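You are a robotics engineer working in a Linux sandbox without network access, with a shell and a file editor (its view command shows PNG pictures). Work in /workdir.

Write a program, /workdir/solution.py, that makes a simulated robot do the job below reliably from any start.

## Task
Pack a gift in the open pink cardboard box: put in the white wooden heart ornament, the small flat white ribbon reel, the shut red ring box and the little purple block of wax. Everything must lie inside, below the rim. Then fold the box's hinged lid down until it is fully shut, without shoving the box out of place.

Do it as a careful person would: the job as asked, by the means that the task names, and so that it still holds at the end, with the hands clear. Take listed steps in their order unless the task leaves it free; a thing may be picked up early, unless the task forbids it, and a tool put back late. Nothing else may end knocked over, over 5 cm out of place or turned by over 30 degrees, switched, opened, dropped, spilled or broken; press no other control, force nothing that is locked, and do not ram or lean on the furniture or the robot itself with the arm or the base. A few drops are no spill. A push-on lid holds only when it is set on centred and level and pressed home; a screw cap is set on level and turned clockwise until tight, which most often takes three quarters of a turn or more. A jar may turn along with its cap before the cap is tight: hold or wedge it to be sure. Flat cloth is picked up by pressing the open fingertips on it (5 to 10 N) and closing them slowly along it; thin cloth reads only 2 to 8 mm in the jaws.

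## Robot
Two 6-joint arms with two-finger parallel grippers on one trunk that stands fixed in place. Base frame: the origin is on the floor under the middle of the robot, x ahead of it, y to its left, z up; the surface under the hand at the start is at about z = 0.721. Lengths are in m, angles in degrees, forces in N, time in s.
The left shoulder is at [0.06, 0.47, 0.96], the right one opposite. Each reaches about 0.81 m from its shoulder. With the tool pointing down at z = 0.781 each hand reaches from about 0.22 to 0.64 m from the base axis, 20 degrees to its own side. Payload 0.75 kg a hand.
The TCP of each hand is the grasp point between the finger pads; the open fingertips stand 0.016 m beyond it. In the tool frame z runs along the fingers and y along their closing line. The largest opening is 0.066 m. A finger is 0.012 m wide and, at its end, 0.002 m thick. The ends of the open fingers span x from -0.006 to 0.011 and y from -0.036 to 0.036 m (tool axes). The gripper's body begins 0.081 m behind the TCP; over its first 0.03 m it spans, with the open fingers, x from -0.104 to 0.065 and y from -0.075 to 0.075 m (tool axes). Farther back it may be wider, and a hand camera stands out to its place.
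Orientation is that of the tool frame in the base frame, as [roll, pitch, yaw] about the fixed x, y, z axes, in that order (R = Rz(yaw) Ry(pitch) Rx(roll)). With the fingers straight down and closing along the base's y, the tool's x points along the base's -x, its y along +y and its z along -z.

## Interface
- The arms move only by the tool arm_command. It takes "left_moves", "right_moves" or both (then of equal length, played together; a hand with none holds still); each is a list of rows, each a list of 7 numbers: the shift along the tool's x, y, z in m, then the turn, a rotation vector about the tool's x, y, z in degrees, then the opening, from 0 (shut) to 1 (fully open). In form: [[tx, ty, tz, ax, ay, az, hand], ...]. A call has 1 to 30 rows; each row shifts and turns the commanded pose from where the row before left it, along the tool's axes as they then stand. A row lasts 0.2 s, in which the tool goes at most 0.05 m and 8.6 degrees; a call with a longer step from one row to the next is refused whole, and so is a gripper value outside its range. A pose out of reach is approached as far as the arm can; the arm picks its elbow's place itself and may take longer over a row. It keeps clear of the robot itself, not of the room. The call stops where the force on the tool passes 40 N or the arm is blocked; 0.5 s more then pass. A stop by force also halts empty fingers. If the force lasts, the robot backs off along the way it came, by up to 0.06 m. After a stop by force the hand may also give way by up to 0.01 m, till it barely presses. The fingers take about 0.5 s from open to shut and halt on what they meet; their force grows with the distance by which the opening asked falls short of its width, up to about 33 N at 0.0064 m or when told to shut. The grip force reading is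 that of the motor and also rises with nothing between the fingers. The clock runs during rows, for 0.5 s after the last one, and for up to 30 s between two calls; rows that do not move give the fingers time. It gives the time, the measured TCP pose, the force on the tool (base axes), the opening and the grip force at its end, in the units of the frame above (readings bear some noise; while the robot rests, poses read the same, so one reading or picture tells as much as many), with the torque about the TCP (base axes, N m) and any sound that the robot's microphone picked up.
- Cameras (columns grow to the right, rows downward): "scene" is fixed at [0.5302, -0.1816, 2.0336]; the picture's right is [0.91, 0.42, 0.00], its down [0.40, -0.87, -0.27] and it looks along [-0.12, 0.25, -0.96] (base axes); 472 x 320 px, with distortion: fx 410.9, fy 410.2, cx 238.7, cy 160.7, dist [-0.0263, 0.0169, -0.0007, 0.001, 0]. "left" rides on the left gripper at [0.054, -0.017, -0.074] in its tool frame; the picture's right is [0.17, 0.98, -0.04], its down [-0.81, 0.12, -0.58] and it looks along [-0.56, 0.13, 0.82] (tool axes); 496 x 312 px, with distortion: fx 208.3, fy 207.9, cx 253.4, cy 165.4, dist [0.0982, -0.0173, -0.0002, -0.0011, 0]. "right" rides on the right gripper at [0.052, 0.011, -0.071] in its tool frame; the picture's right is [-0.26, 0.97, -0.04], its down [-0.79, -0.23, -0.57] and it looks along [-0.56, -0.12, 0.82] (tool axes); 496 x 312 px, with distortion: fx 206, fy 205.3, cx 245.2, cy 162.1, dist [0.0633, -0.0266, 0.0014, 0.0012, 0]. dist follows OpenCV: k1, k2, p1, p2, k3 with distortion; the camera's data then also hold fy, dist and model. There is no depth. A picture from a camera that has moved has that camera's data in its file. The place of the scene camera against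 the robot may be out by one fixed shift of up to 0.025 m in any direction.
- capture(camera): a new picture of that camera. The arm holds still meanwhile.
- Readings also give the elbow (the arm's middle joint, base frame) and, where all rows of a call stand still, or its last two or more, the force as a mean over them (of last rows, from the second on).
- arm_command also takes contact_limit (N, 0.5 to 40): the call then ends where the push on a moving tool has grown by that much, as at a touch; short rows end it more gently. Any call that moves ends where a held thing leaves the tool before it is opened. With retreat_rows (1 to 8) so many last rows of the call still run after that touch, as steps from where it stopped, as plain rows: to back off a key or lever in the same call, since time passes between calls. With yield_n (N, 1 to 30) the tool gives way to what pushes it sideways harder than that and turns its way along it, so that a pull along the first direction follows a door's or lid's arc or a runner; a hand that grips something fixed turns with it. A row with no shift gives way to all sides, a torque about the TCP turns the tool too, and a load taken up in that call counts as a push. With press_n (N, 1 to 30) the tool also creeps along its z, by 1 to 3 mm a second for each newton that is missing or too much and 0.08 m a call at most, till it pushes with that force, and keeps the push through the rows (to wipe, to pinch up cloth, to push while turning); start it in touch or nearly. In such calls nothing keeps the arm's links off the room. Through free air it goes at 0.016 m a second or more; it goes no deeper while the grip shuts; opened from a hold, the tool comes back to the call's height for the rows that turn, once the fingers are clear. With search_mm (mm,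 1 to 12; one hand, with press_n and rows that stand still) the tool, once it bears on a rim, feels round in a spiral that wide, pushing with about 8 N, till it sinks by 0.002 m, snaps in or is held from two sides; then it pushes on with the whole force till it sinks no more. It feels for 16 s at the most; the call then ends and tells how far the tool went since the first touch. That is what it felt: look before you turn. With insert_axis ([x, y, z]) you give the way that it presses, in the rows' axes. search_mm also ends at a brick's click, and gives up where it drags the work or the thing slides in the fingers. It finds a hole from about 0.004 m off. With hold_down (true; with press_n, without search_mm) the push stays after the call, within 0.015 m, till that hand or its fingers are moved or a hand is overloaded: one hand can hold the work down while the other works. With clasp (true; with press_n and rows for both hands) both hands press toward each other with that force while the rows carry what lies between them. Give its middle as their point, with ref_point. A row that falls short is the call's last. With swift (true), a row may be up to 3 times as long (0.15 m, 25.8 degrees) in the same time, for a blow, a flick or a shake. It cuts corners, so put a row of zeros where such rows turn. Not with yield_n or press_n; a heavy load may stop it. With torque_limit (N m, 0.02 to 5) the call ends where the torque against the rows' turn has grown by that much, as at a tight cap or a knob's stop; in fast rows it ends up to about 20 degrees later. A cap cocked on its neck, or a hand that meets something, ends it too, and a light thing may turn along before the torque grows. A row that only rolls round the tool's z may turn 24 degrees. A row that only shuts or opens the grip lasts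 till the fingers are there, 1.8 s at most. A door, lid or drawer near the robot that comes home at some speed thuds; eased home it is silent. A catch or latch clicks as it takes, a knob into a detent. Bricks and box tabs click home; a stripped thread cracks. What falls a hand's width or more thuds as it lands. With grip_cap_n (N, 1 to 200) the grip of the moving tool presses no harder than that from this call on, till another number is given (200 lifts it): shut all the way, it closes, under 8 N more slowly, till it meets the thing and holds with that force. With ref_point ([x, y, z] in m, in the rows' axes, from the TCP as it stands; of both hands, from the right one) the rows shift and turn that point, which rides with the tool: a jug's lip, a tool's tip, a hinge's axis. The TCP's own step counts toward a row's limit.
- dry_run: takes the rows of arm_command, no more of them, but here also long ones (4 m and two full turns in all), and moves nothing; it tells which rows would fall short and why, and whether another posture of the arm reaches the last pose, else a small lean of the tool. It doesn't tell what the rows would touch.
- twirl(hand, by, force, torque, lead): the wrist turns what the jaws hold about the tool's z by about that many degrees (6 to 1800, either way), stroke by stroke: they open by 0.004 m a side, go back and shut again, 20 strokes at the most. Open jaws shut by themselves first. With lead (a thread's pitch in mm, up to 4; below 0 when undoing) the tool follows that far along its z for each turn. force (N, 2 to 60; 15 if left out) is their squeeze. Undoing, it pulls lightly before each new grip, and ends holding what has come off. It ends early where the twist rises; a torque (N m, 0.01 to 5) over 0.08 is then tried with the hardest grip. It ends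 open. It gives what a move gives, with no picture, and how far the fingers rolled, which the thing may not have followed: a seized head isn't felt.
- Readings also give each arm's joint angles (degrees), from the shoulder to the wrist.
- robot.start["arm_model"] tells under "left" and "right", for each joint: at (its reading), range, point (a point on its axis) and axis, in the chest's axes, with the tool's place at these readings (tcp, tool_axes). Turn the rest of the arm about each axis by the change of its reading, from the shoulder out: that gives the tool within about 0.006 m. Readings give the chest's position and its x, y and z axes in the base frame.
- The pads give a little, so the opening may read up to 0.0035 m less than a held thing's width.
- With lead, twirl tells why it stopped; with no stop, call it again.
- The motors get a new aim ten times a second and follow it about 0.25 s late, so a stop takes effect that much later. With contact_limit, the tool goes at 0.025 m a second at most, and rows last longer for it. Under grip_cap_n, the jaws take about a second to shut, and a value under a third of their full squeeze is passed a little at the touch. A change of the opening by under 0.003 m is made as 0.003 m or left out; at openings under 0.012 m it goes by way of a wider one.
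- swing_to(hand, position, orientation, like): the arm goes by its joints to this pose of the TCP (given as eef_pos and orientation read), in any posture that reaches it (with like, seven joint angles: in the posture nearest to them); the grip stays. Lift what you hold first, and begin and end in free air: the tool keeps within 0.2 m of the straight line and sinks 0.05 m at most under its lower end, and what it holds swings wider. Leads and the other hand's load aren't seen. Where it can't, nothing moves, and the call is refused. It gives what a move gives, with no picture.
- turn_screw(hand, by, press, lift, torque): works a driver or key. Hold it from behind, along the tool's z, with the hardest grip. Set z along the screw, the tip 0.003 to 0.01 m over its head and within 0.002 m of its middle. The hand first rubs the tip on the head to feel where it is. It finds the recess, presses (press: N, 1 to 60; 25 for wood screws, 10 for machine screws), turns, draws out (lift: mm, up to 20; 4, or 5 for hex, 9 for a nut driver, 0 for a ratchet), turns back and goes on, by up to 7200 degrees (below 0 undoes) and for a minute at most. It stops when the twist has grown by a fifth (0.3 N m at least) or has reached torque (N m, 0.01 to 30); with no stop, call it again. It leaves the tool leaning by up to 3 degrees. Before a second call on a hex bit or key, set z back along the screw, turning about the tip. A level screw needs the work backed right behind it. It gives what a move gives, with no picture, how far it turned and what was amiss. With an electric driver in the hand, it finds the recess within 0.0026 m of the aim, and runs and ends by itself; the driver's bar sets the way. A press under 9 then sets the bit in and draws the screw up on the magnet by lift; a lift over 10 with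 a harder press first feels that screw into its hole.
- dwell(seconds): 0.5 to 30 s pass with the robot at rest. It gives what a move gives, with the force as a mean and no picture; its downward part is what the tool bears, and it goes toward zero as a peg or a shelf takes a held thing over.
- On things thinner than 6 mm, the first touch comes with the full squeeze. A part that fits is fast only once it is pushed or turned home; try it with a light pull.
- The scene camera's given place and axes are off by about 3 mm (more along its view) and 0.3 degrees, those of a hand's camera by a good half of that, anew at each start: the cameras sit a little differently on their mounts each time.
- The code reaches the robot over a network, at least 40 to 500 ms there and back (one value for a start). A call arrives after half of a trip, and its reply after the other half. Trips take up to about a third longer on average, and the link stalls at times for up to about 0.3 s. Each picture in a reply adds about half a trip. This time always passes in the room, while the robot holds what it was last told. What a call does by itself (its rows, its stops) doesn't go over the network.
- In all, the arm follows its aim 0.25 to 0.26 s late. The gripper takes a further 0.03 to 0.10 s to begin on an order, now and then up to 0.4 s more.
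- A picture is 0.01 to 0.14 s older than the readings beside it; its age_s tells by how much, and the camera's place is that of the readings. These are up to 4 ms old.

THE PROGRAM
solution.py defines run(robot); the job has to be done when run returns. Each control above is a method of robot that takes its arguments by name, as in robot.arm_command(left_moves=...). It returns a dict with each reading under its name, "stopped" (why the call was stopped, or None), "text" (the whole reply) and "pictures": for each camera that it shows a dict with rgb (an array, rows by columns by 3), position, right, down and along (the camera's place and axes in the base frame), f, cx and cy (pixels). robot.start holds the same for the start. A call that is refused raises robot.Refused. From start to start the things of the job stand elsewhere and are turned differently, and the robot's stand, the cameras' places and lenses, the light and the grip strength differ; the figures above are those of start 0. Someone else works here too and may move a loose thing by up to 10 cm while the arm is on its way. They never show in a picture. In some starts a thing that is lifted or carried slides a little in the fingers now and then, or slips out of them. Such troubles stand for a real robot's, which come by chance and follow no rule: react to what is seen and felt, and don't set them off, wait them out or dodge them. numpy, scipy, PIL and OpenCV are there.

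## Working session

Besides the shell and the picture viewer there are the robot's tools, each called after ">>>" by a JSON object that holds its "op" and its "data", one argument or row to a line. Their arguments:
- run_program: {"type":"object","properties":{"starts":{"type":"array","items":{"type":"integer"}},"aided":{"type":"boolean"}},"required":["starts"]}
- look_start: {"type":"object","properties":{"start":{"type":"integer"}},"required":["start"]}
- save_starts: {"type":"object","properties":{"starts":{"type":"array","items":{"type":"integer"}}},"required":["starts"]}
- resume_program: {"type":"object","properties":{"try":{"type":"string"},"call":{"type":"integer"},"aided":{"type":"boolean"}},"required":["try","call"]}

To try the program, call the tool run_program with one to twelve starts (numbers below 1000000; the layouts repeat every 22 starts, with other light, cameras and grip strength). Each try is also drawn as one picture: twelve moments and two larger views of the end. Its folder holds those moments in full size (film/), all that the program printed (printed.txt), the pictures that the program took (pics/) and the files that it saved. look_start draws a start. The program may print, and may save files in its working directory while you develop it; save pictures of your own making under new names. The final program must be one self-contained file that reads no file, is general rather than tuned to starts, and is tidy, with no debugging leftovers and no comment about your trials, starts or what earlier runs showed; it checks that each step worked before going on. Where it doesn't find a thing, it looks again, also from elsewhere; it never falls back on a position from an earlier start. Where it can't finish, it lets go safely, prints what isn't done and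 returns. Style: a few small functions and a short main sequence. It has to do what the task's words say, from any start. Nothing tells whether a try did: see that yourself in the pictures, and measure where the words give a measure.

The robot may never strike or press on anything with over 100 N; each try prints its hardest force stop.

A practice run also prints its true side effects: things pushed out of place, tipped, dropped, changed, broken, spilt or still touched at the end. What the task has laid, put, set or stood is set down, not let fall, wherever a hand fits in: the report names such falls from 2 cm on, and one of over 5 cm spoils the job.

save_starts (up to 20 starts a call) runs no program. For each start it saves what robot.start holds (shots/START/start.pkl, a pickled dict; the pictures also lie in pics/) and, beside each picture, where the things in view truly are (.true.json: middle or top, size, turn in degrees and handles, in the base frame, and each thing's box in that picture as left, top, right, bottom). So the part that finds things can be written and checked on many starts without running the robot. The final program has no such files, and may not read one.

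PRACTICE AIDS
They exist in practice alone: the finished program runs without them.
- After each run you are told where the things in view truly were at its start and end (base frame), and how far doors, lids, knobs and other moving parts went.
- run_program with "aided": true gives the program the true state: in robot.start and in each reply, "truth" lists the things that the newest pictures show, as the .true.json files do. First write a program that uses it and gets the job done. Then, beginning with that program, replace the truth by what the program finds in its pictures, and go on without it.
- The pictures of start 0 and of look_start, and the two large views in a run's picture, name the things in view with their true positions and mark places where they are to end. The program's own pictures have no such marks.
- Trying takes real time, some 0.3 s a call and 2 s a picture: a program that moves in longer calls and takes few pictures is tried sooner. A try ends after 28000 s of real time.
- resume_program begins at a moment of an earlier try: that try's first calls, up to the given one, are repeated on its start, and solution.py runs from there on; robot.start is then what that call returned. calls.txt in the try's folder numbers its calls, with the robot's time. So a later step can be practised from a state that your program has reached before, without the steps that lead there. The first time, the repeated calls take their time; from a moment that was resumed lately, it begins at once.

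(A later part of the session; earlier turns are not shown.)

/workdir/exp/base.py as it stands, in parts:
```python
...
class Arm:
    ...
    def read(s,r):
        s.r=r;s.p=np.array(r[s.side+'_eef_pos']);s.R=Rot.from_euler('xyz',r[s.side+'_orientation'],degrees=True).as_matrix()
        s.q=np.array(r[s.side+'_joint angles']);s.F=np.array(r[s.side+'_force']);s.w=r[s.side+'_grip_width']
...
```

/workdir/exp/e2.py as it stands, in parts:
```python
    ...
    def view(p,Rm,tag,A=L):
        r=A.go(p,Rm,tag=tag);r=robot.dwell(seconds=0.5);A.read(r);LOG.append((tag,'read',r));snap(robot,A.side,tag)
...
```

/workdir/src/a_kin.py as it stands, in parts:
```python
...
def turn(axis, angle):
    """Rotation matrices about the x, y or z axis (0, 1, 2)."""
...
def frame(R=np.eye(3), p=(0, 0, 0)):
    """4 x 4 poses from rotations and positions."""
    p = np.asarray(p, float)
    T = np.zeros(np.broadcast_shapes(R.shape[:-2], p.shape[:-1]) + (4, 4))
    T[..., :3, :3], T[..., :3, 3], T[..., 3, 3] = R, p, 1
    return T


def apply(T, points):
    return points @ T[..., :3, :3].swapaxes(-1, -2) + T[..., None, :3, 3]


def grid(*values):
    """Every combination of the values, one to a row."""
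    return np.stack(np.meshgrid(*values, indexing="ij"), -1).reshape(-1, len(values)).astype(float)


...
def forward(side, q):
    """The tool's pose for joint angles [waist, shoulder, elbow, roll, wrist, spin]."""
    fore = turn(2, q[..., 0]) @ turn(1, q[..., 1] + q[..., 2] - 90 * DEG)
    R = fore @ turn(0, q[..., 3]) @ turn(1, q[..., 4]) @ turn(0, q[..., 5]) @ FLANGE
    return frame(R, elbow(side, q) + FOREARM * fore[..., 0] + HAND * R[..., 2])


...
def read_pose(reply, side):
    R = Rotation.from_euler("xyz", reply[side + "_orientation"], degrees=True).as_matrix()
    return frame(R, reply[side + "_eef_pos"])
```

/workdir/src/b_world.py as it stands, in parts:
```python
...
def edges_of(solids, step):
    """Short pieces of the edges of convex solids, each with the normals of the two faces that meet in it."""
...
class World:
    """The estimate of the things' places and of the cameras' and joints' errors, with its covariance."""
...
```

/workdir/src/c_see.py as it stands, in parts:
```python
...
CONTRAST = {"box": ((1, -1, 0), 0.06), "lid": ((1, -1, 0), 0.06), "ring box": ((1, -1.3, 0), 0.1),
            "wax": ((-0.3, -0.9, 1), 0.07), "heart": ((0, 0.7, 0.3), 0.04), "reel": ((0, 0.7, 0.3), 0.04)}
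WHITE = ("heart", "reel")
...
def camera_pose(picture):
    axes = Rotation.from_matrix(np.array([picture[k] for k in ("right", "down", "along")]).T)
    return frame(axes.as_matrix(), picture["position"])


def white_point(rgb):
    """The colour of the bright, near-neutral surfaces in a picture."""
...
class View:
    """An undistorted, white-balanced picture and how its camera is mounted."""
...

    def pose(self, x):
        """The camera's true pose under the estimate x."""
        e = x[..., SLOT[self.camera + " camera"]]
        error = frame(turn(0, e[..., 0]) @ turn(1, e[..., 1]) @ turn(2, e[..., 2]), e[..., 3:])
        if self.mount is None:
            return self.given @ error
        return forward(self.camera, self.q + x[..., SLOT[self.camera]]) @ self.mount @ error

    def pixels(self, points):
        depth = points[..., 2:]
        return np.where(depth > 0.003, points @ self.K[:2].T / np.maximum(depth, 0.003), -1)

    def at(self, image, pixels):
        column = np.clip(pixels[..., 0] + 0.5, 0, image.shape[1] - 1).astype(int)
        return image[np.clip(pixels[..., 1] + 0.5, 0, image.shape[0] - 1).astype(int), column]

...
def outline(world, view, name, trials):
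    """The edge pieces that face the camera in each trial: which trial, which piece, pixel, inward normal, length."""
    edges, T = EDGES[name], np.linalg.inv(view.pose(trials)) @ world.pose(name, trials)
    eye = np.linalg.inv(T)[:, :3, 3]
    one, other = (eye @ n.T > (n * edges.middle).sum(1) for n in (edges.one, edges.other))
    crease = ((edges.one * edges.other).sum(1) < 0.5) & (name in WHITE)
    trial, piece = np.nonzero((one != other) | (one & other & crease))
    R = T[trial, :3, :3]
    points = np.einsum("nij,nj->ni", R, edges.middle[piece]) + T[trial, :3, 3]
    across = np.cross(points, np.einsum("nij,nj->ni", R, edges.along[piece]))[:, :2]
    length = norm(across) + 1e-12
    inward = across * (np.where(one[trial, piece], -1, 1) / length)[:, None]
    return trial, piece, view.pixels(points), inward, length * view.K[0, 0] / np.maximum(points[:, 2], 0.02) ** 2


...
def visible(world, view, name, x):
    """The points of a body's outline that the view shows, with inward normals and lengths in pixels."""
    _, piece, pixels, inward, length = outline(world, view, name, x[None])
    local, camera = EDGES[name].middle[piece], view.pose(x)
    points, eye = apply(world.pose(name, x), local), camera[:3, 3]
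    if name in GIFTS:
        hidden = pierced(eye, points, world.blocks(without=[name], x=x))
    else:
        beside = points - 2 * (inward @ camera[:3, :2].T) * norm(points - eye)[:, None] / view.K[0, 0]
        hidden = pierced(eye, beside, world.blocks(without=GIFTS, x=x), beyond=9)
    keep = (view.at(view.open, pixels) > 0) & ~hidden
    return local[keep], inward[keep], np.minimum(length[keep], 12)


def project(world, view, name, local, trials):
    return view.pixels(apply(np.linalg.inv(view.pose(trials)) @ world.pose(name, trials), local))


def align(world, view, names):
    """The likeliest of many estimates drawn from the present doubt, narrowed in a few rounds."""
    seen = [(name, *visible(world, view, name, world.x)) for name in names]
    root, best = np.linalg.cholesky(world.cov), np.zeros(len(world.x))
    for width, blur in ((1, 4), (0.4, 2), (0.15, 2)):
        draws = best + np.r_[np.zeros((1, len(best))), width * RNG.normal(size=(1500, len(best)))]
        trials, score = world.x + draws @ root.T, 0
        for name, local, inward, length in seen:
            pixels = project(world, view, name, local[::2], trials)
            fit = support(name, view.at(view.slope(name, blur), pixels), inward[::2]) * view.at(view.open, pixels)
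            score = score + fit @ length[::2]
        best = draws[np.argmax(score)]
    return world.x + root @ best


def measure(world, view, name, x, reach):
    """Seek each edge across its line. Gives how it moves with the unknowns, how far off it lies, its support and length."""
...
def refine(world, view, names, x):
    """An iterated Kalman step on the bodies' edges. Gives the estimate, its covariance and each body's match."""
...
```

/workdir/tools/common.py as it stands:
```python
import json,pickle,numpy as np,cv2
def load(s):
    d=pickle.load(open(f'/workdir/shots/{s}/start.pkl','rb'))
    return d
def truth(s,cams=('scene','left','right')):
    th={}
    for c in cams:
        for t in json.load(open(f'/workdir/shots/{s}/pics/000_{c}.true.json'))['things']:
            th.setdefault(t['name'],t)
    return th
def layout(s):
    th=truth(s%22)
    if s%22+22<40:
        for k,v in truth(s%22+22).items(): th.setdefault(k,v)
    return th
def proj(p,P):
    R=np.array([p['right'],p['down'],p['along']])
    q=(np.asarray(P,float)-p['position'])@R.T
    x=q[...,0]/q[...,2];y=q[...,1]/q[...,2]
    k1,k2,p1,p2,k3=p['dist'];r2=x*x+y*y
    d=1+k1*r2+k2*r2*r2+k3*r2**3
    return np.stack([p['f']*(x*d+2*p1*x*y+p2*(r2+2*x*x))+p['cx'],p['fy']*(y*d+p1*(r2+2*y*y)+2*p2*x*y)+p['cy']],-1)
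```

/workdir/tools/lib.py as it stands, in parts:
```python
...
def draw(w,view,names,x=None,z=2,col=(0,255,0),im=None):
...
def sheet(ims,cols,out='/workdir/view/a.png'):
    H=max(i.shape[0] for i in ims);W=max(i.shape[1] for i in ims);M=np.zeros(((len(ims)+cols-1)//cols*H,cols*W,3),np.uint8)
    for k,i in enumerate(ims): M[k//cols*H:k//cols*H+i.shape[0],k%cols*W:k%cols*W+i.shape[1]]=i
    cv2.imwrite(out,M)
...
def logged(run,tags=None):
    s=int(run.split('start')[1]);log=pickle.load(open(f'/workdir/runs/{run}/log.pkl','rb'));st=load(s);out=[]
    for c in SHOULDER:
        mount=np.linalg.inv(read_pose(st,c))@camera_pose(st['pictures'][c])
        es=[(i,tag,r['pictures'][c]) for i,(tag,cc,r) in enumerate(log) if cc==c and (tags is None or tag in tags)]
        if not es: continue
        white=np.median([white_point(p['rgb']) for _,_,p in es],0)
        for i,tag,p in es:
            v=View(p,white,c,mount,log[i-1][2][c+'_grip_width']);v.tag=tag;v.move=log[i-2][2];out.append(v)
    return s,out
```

View /workdir/view/a.png

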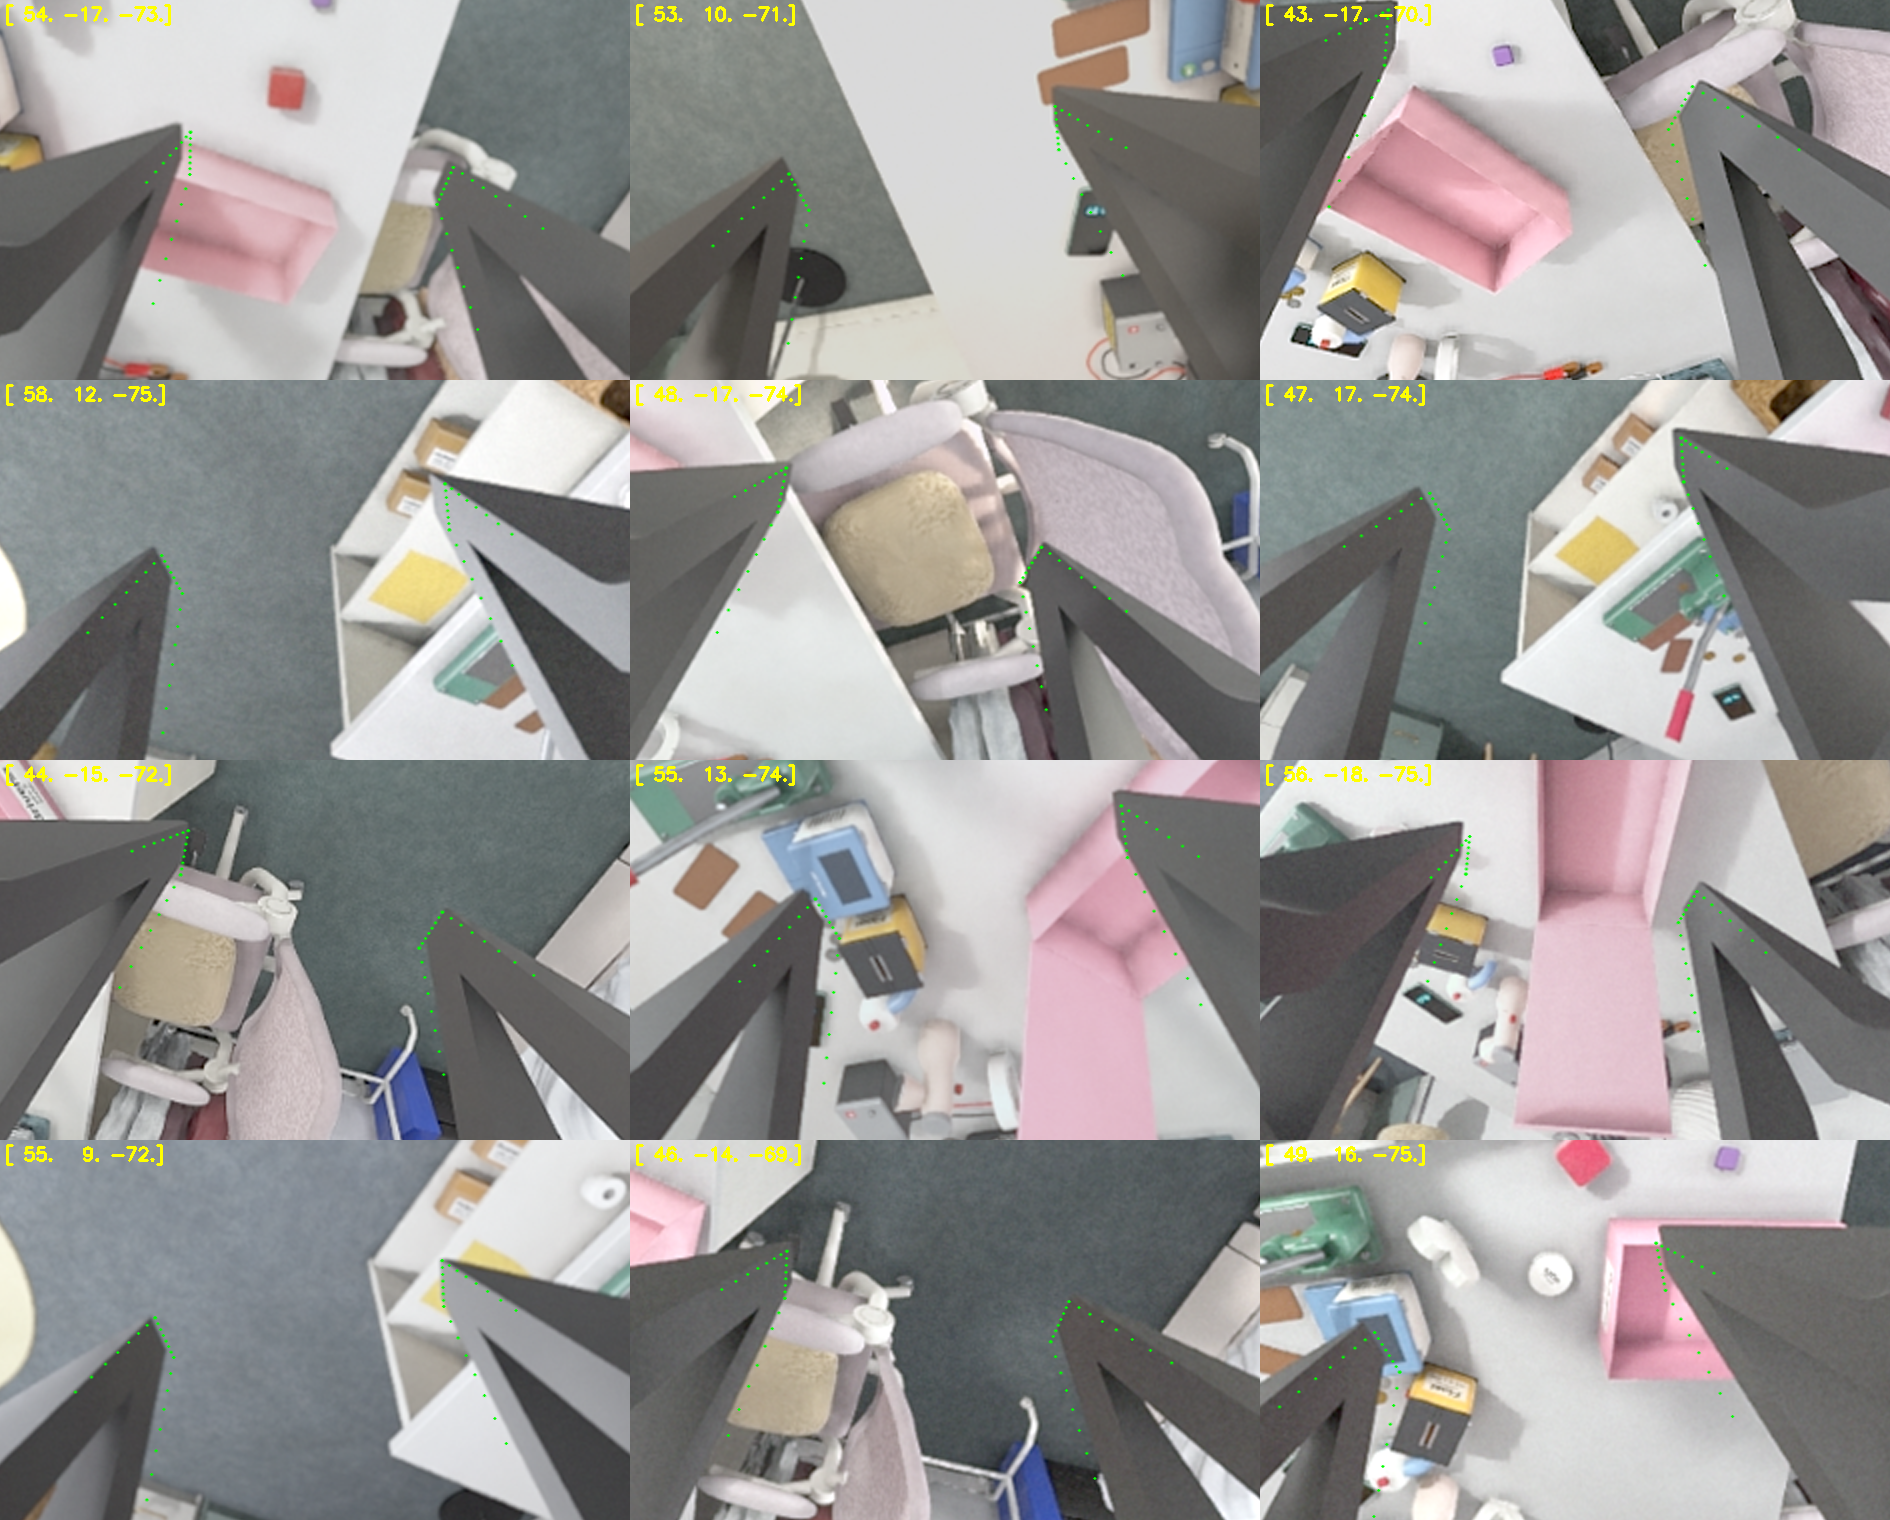

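```bash
cd /workdir; python - <<'E'
s=open('src/c_see.py').read()
s=s.replace('''"reel": ((0, 0.7, 0.3), 0.04)}''','''"reel": ((0, 0.7, 0.3), 0.04),
            "fingers": ((0, -1, 0), 0.1)}''')
a=s.index('    def pose(self, x):');b=s.index('    def pixels(')
s=s[:a]+'''    def error(self, x):
        e = x[..., SLOT[self.camera + " camera"]]
        return frame(turn(0, e[..., 0]) @ turn(1, e[..., 1]) @ turn(2, e[..., 2]), e[..., 3:])

    def pose(self, x):
        """The camera's true pose under the estimate x."""
        if self.mount is None:
            return self.given @ self.error(x)
        return forward(self.camera, self.q + x[..., SLOT[self.camera]]) @ self.mount @ self.error(x)

    def facing(self, world, name, x):
        """A body's frame in the camera's axes."""
        if name == "fingers":
            return np.linalg.inv(self.mount @ self.error(x))
        return np.linalg.inv(self.pose(x)) @ world.pose(name, x)

'''+s[b:]
s=s.replace('np.linalg.inv(view.pose(trials)) @ world.pose(name, trials)','view.facing(world, name, trials)')
s=s.replace('''    local, camera = EDGES[name].middle[piece], view.pose(x)
''','''    local, camera = EDGES[name].middle[piece], view.pose(x)
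    if name == "fingers":
        return local[local[:, 2] > -0.019], inward[local[:, 2] > -0.019], length[local[:, 2] > -0.019] / 2
''')
s=s.replace('''inward[::2]) * view.at(view.open, pixels)''','''inward[::2])''')
open('src/c_see.py','w').write(s)
E
cat > /tmp/t5.py <<'E'
exec(open('/workdir/tools/lib.py').read())
from scipy.optimize import minimize
def fingers(p):
    x0,x1,a,b,t,d,z,y0=p
    c=np.array([(x,y,zz) for zz,xs,ys in((z,(x0,x1),(y0,y0+t)),(-20,(a,b),(y0,y0+d))) for x in xs for y in ys])/1000
    return [c*(1,s,1) for s in(-1,1)]
V=[]
for s in range(40):
  st=load(s)
  for c in SHOULDER:
    p=st['pictures'][c];mount=np.linalg.inv(read_pose(st,c))@camera_pose(p);V.append(View(p,white_point(p['rgb']),c,mount,.066))
p=np.array([-6,6,-15,14,2,14,16,33.])
def setp(p): EDGES['fingers']=edges_of(fingers(p),.004)
for it in range(5):
    setp(p);A=[];B=[];X=[];M=[]
    for v in V:
        w=World();x,cov,m=refine(w,v,['fingers'],align(w,v,['fingers']));sl=SLOT[v.camera+' camera'];X.append(x[sl]);M.append(m['fingers'][0])
        if m['fingers'][0]<.45: continue
        l,inw,ln=visible(w,v,'fingers',x);J,off,fit,_=measure(w,v,'fingers',x,3);wt=np.sqrt(.25*ln*fit**2/(1+off**2))
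        # how each point moves with the shape numbers
        f=(p[6]/1000-l[:,2])/(p[6]/1000+.02);lo=(p[0]*(1-f)+p[2]*f)/1000;hi=(p[1]*(1-f)+p[3]*f)/1000;u=(l[:,0]-lo)/(hi-lo)
        o=(abs(l[:,1])-p[7]/1000)/((p[4]*(1-f)+p[5]*f)/1000);sg=np.sign(l[:,1]);Z=0*f
        D=[((1-u)*(1-f),Z,Z),(u*(1-f),Z,Z),((1-u)*f,Z,Z),(u*f,Z,Z),(Z,sg*o*(1-f),Z),(Z,sg*o*f,Z),(Z,Z,1-f),(Z,sg,Z)]
        P0=project(w,v,'fingers',l,x);G=np.array([((project(w,v,'fingers',l+np.array(d).T*1e-5,x)-P0)*inw).sum(1)*100 for d in D]).T
        Jc=np.vstack([J[:,sl]*wt[:,None],np.diag(1/np.array(DOUBT['left camera']))]);r=np.r_[off*wt,-x[sl]/DOUBT['left camera']];G=np.vstack([G*wt[:,None],np.zeros((6,8))])
        N=np.eye(len(r))-Jc@np.linalg.pinv(Jc);A.append(N@G);B.append(N@r)
    p=p+np.linalg.lstsq(np.vstack(A+[np.eye(8)]),np.concatenate(B+[np.zeros(8)]),rcond=None)[0];X=np.array(X)*1e3
    print(p,'match',np.percentile(M,[10,50,90]),'mean',X.mean(0),'sd',X.std(0))
print(X[0],np.sqrt(np.diag(cov))[sl]*1e3)
E
python /tmp/t5.py
```

```text
[ -3.84   7.57 -13.35  15.95   1.43  15.15  17.76  33.76] match [0.31 0.41 0.54] mean [-0.19  0.24  0.23  0.62  2.3   1.65] sd [0.5  0.6  0.88 1.42 0.97 0.86]
[ -2.45   8.05 -11.25  16.23   1.24  15.91  17.78  33.86] match [0.35 0.47 0.6 ] mean [0.17 0.22 0.08 0.63 0.14 1.09] sd [0.51 0.55 0.78 1.26 0.97 0.88]
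[-1.77  8.41 -9.51 16.38  1.   15.83 17.28 33.66] match [0.4  0.58 0.67] mean [ 0.16  0.2  -0.16  0.67 -0.23  0.54] sd [0.43 0.5  0.88 1.15 0.92 1.04]
[-1.45  8.74 -8.6  16.66  0.71 15.23 16.83 33.45] match [0.42 0.61 0.71] mean [ 0.15  0.28 -0.19  0.66 -0.15  0.17] sd [0.41 0.58 0.94 1.06 0.92 1.13]
[-1.2   9.03 -7.93 16.84  0.46 14.86 16.38 33.23] match [0.42 0.6  0.72] mean [ 0.2   0.3  -0.14  0.66 -0.1   0.  ] sd [0.41 0.6  0.96 1.03 0.91 1.17]
[ 0.74  0.86 -1.78  2.57 -0.53 -0.94] [2.74 2.88 2.16 0.32 0.27 0.45]
```

```bash
cd /workdir; cat >> /tmp/t5.py <<'E'
M=np.array(M);print('left',X[::2][M[::2]>.5].mean(0),'right',X[1::2][M[1::2]>.5].mean(0),'sd',X[M>.5].std(0))
ims=[]
for i in np.argsort(-M)[:24:2]:
    v=V[i];w=World();x=w.x.copy();x[SLOT[v.camera+' camera']]=X[i]/1e3;v.open[:]=1;ims.append(draw(w,v,['fingers'],x)[140:520,200:830])
sheet(ims,3)
E
sed -i 's/p=np.array(\[-6,6,-15,14,2,14,16,33.\])/p=np.array([-1.2,9,-8,17,.5,15,16,33.1])/' /tmp/t5.py; python /tmp/t5.py
```

```text
[-0.9   9.33 -7.46 17.03  0.39 14.61 15.72 32.99] match [0.43 0.6  0.72] mean [-0.23  0.3  -0.15  0.68 -0.19  0.21] sd [0.43 0.59 0.88 1.01 0.89 1.17]
[-0.7   9.56 -7.06 17.13  0.21 14.4  15.46 32.87] match [0.42 0.6  0.74] mean [ 0.1   0.3  -0.15  0.66 -0.08  0.02] sd [0.4  0.58 0.97 1.   0.89 1.17]
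[-0.58  9.72 -6.76 17.23  0.04 14.18 15.26 32.75] match [0.43 0.62 0.74] mean [ 0.19  0.3  -0.13  0.66 -0.06 -0.01] sd [0.38 0.56 1.01 0.99 0.89 1.17]
[-0.47  9.89 -6.55 17.31 -0.19 14.05 15.1  32.68] match [0.43 0.61 0.75] mean [ 0.21  0.31 -0.14  0.65 -0.05  0.04] sd [0.37 0.56 1.04 0.99 0.88 1.19]
[-1.03 10.35 -6.81 17.17 -0.75 14.25 14.03 32.91] match [0.43 0.62 0.77] mean [ 0.29  0.31 -0.11  0.67 -0.15  0.28] sd [0.37 0.56 1.04 0.99 0.88 1.19]
[ 0.71  0.78 -2.01  2.99 -0.56 -0.33] [2.76 2.9  2.12 0.32 0.26 0.45]
left [ 0.28 -0.   -0.84  0.76  0.02  0.42] right [ 0.23  0.68  0.53  0.64 -0.12  0.28] sd [0.37 0.57 1.09 0.99 0.88 1.28]
```

View /workdir/view/a.png

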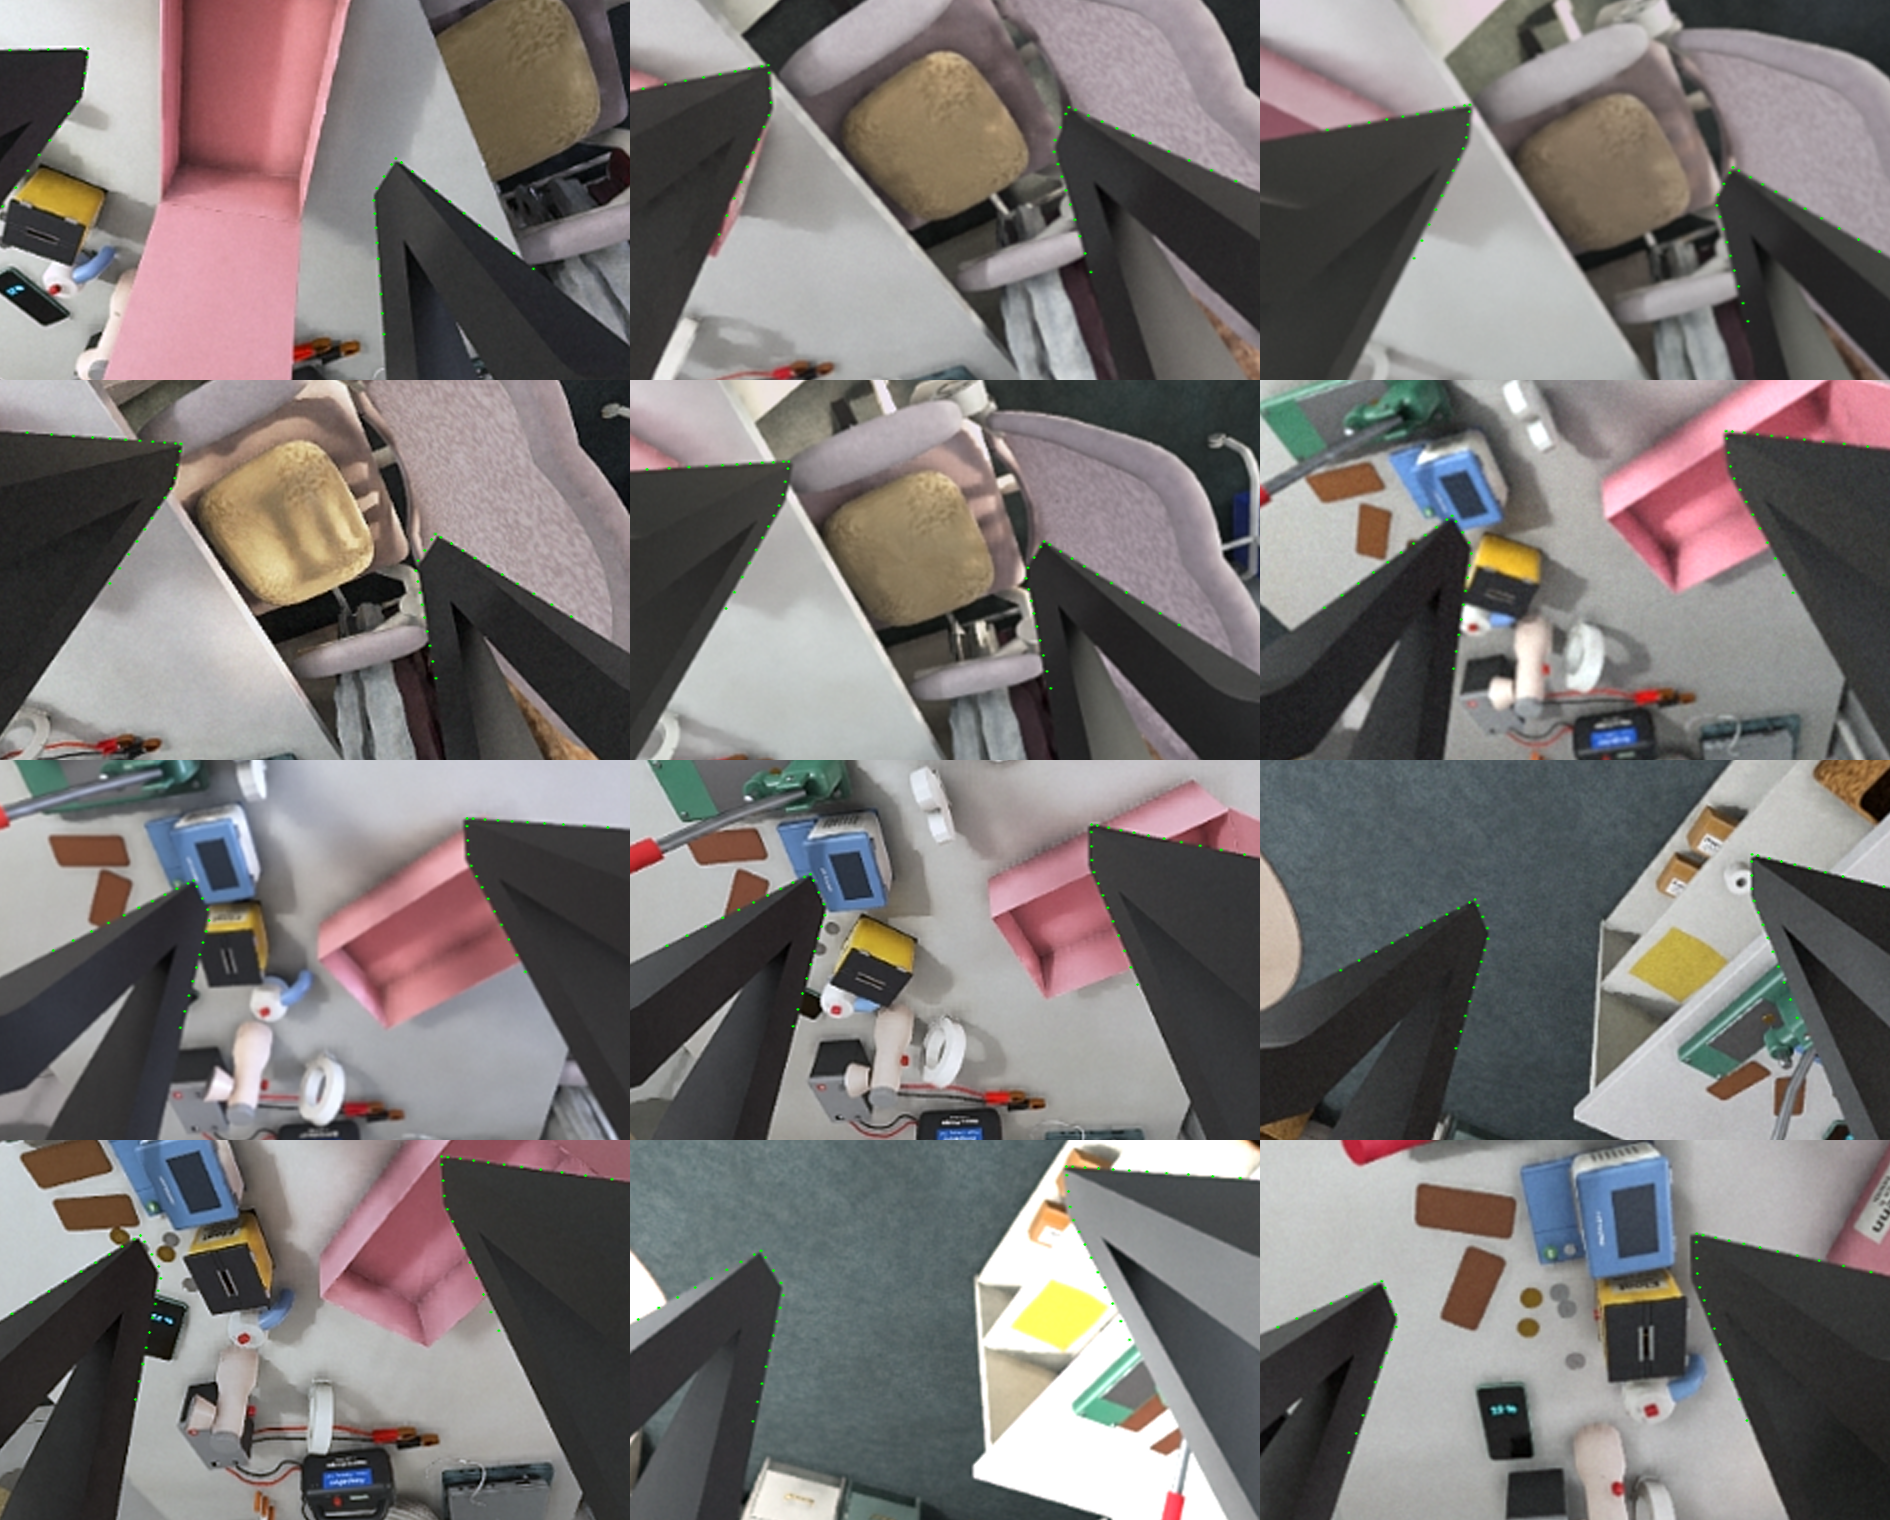

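```bash
cd /workdir; cat > /tmp/t6.py <<'E'
exec(open('/workdir/tools/lib.py').read())
ims=[]
for s in(18,8,10,12):
    p=load(s)['pictures']['scene'];v=View(p,white_point(p['rgb']),'scene');w=World()
    g=grid(np.arange(.4,-.2,-.002),np.arange(.8,-.8,-.002));u=v.pixels(apply(np.linalg.inv(v.pose(w.x)),np.c_[g,0*g[:,0]+.833])).reshape(-1,800,2).astype(np.float32)
    im=np.clip(cv2.remap(v.rgb,u,None,cv2.INTER_LINEAR)[:,:,::-1].clip(0)**.6*220,0,255).astype(np.uint8).copy()
    im[::50,::4]=(0,255,0);im[::4,::50]=(0,255,0);ims.append(im)
sheet(ims,2)
E
python /tmp/t6.py
```

```text
(no output)
```

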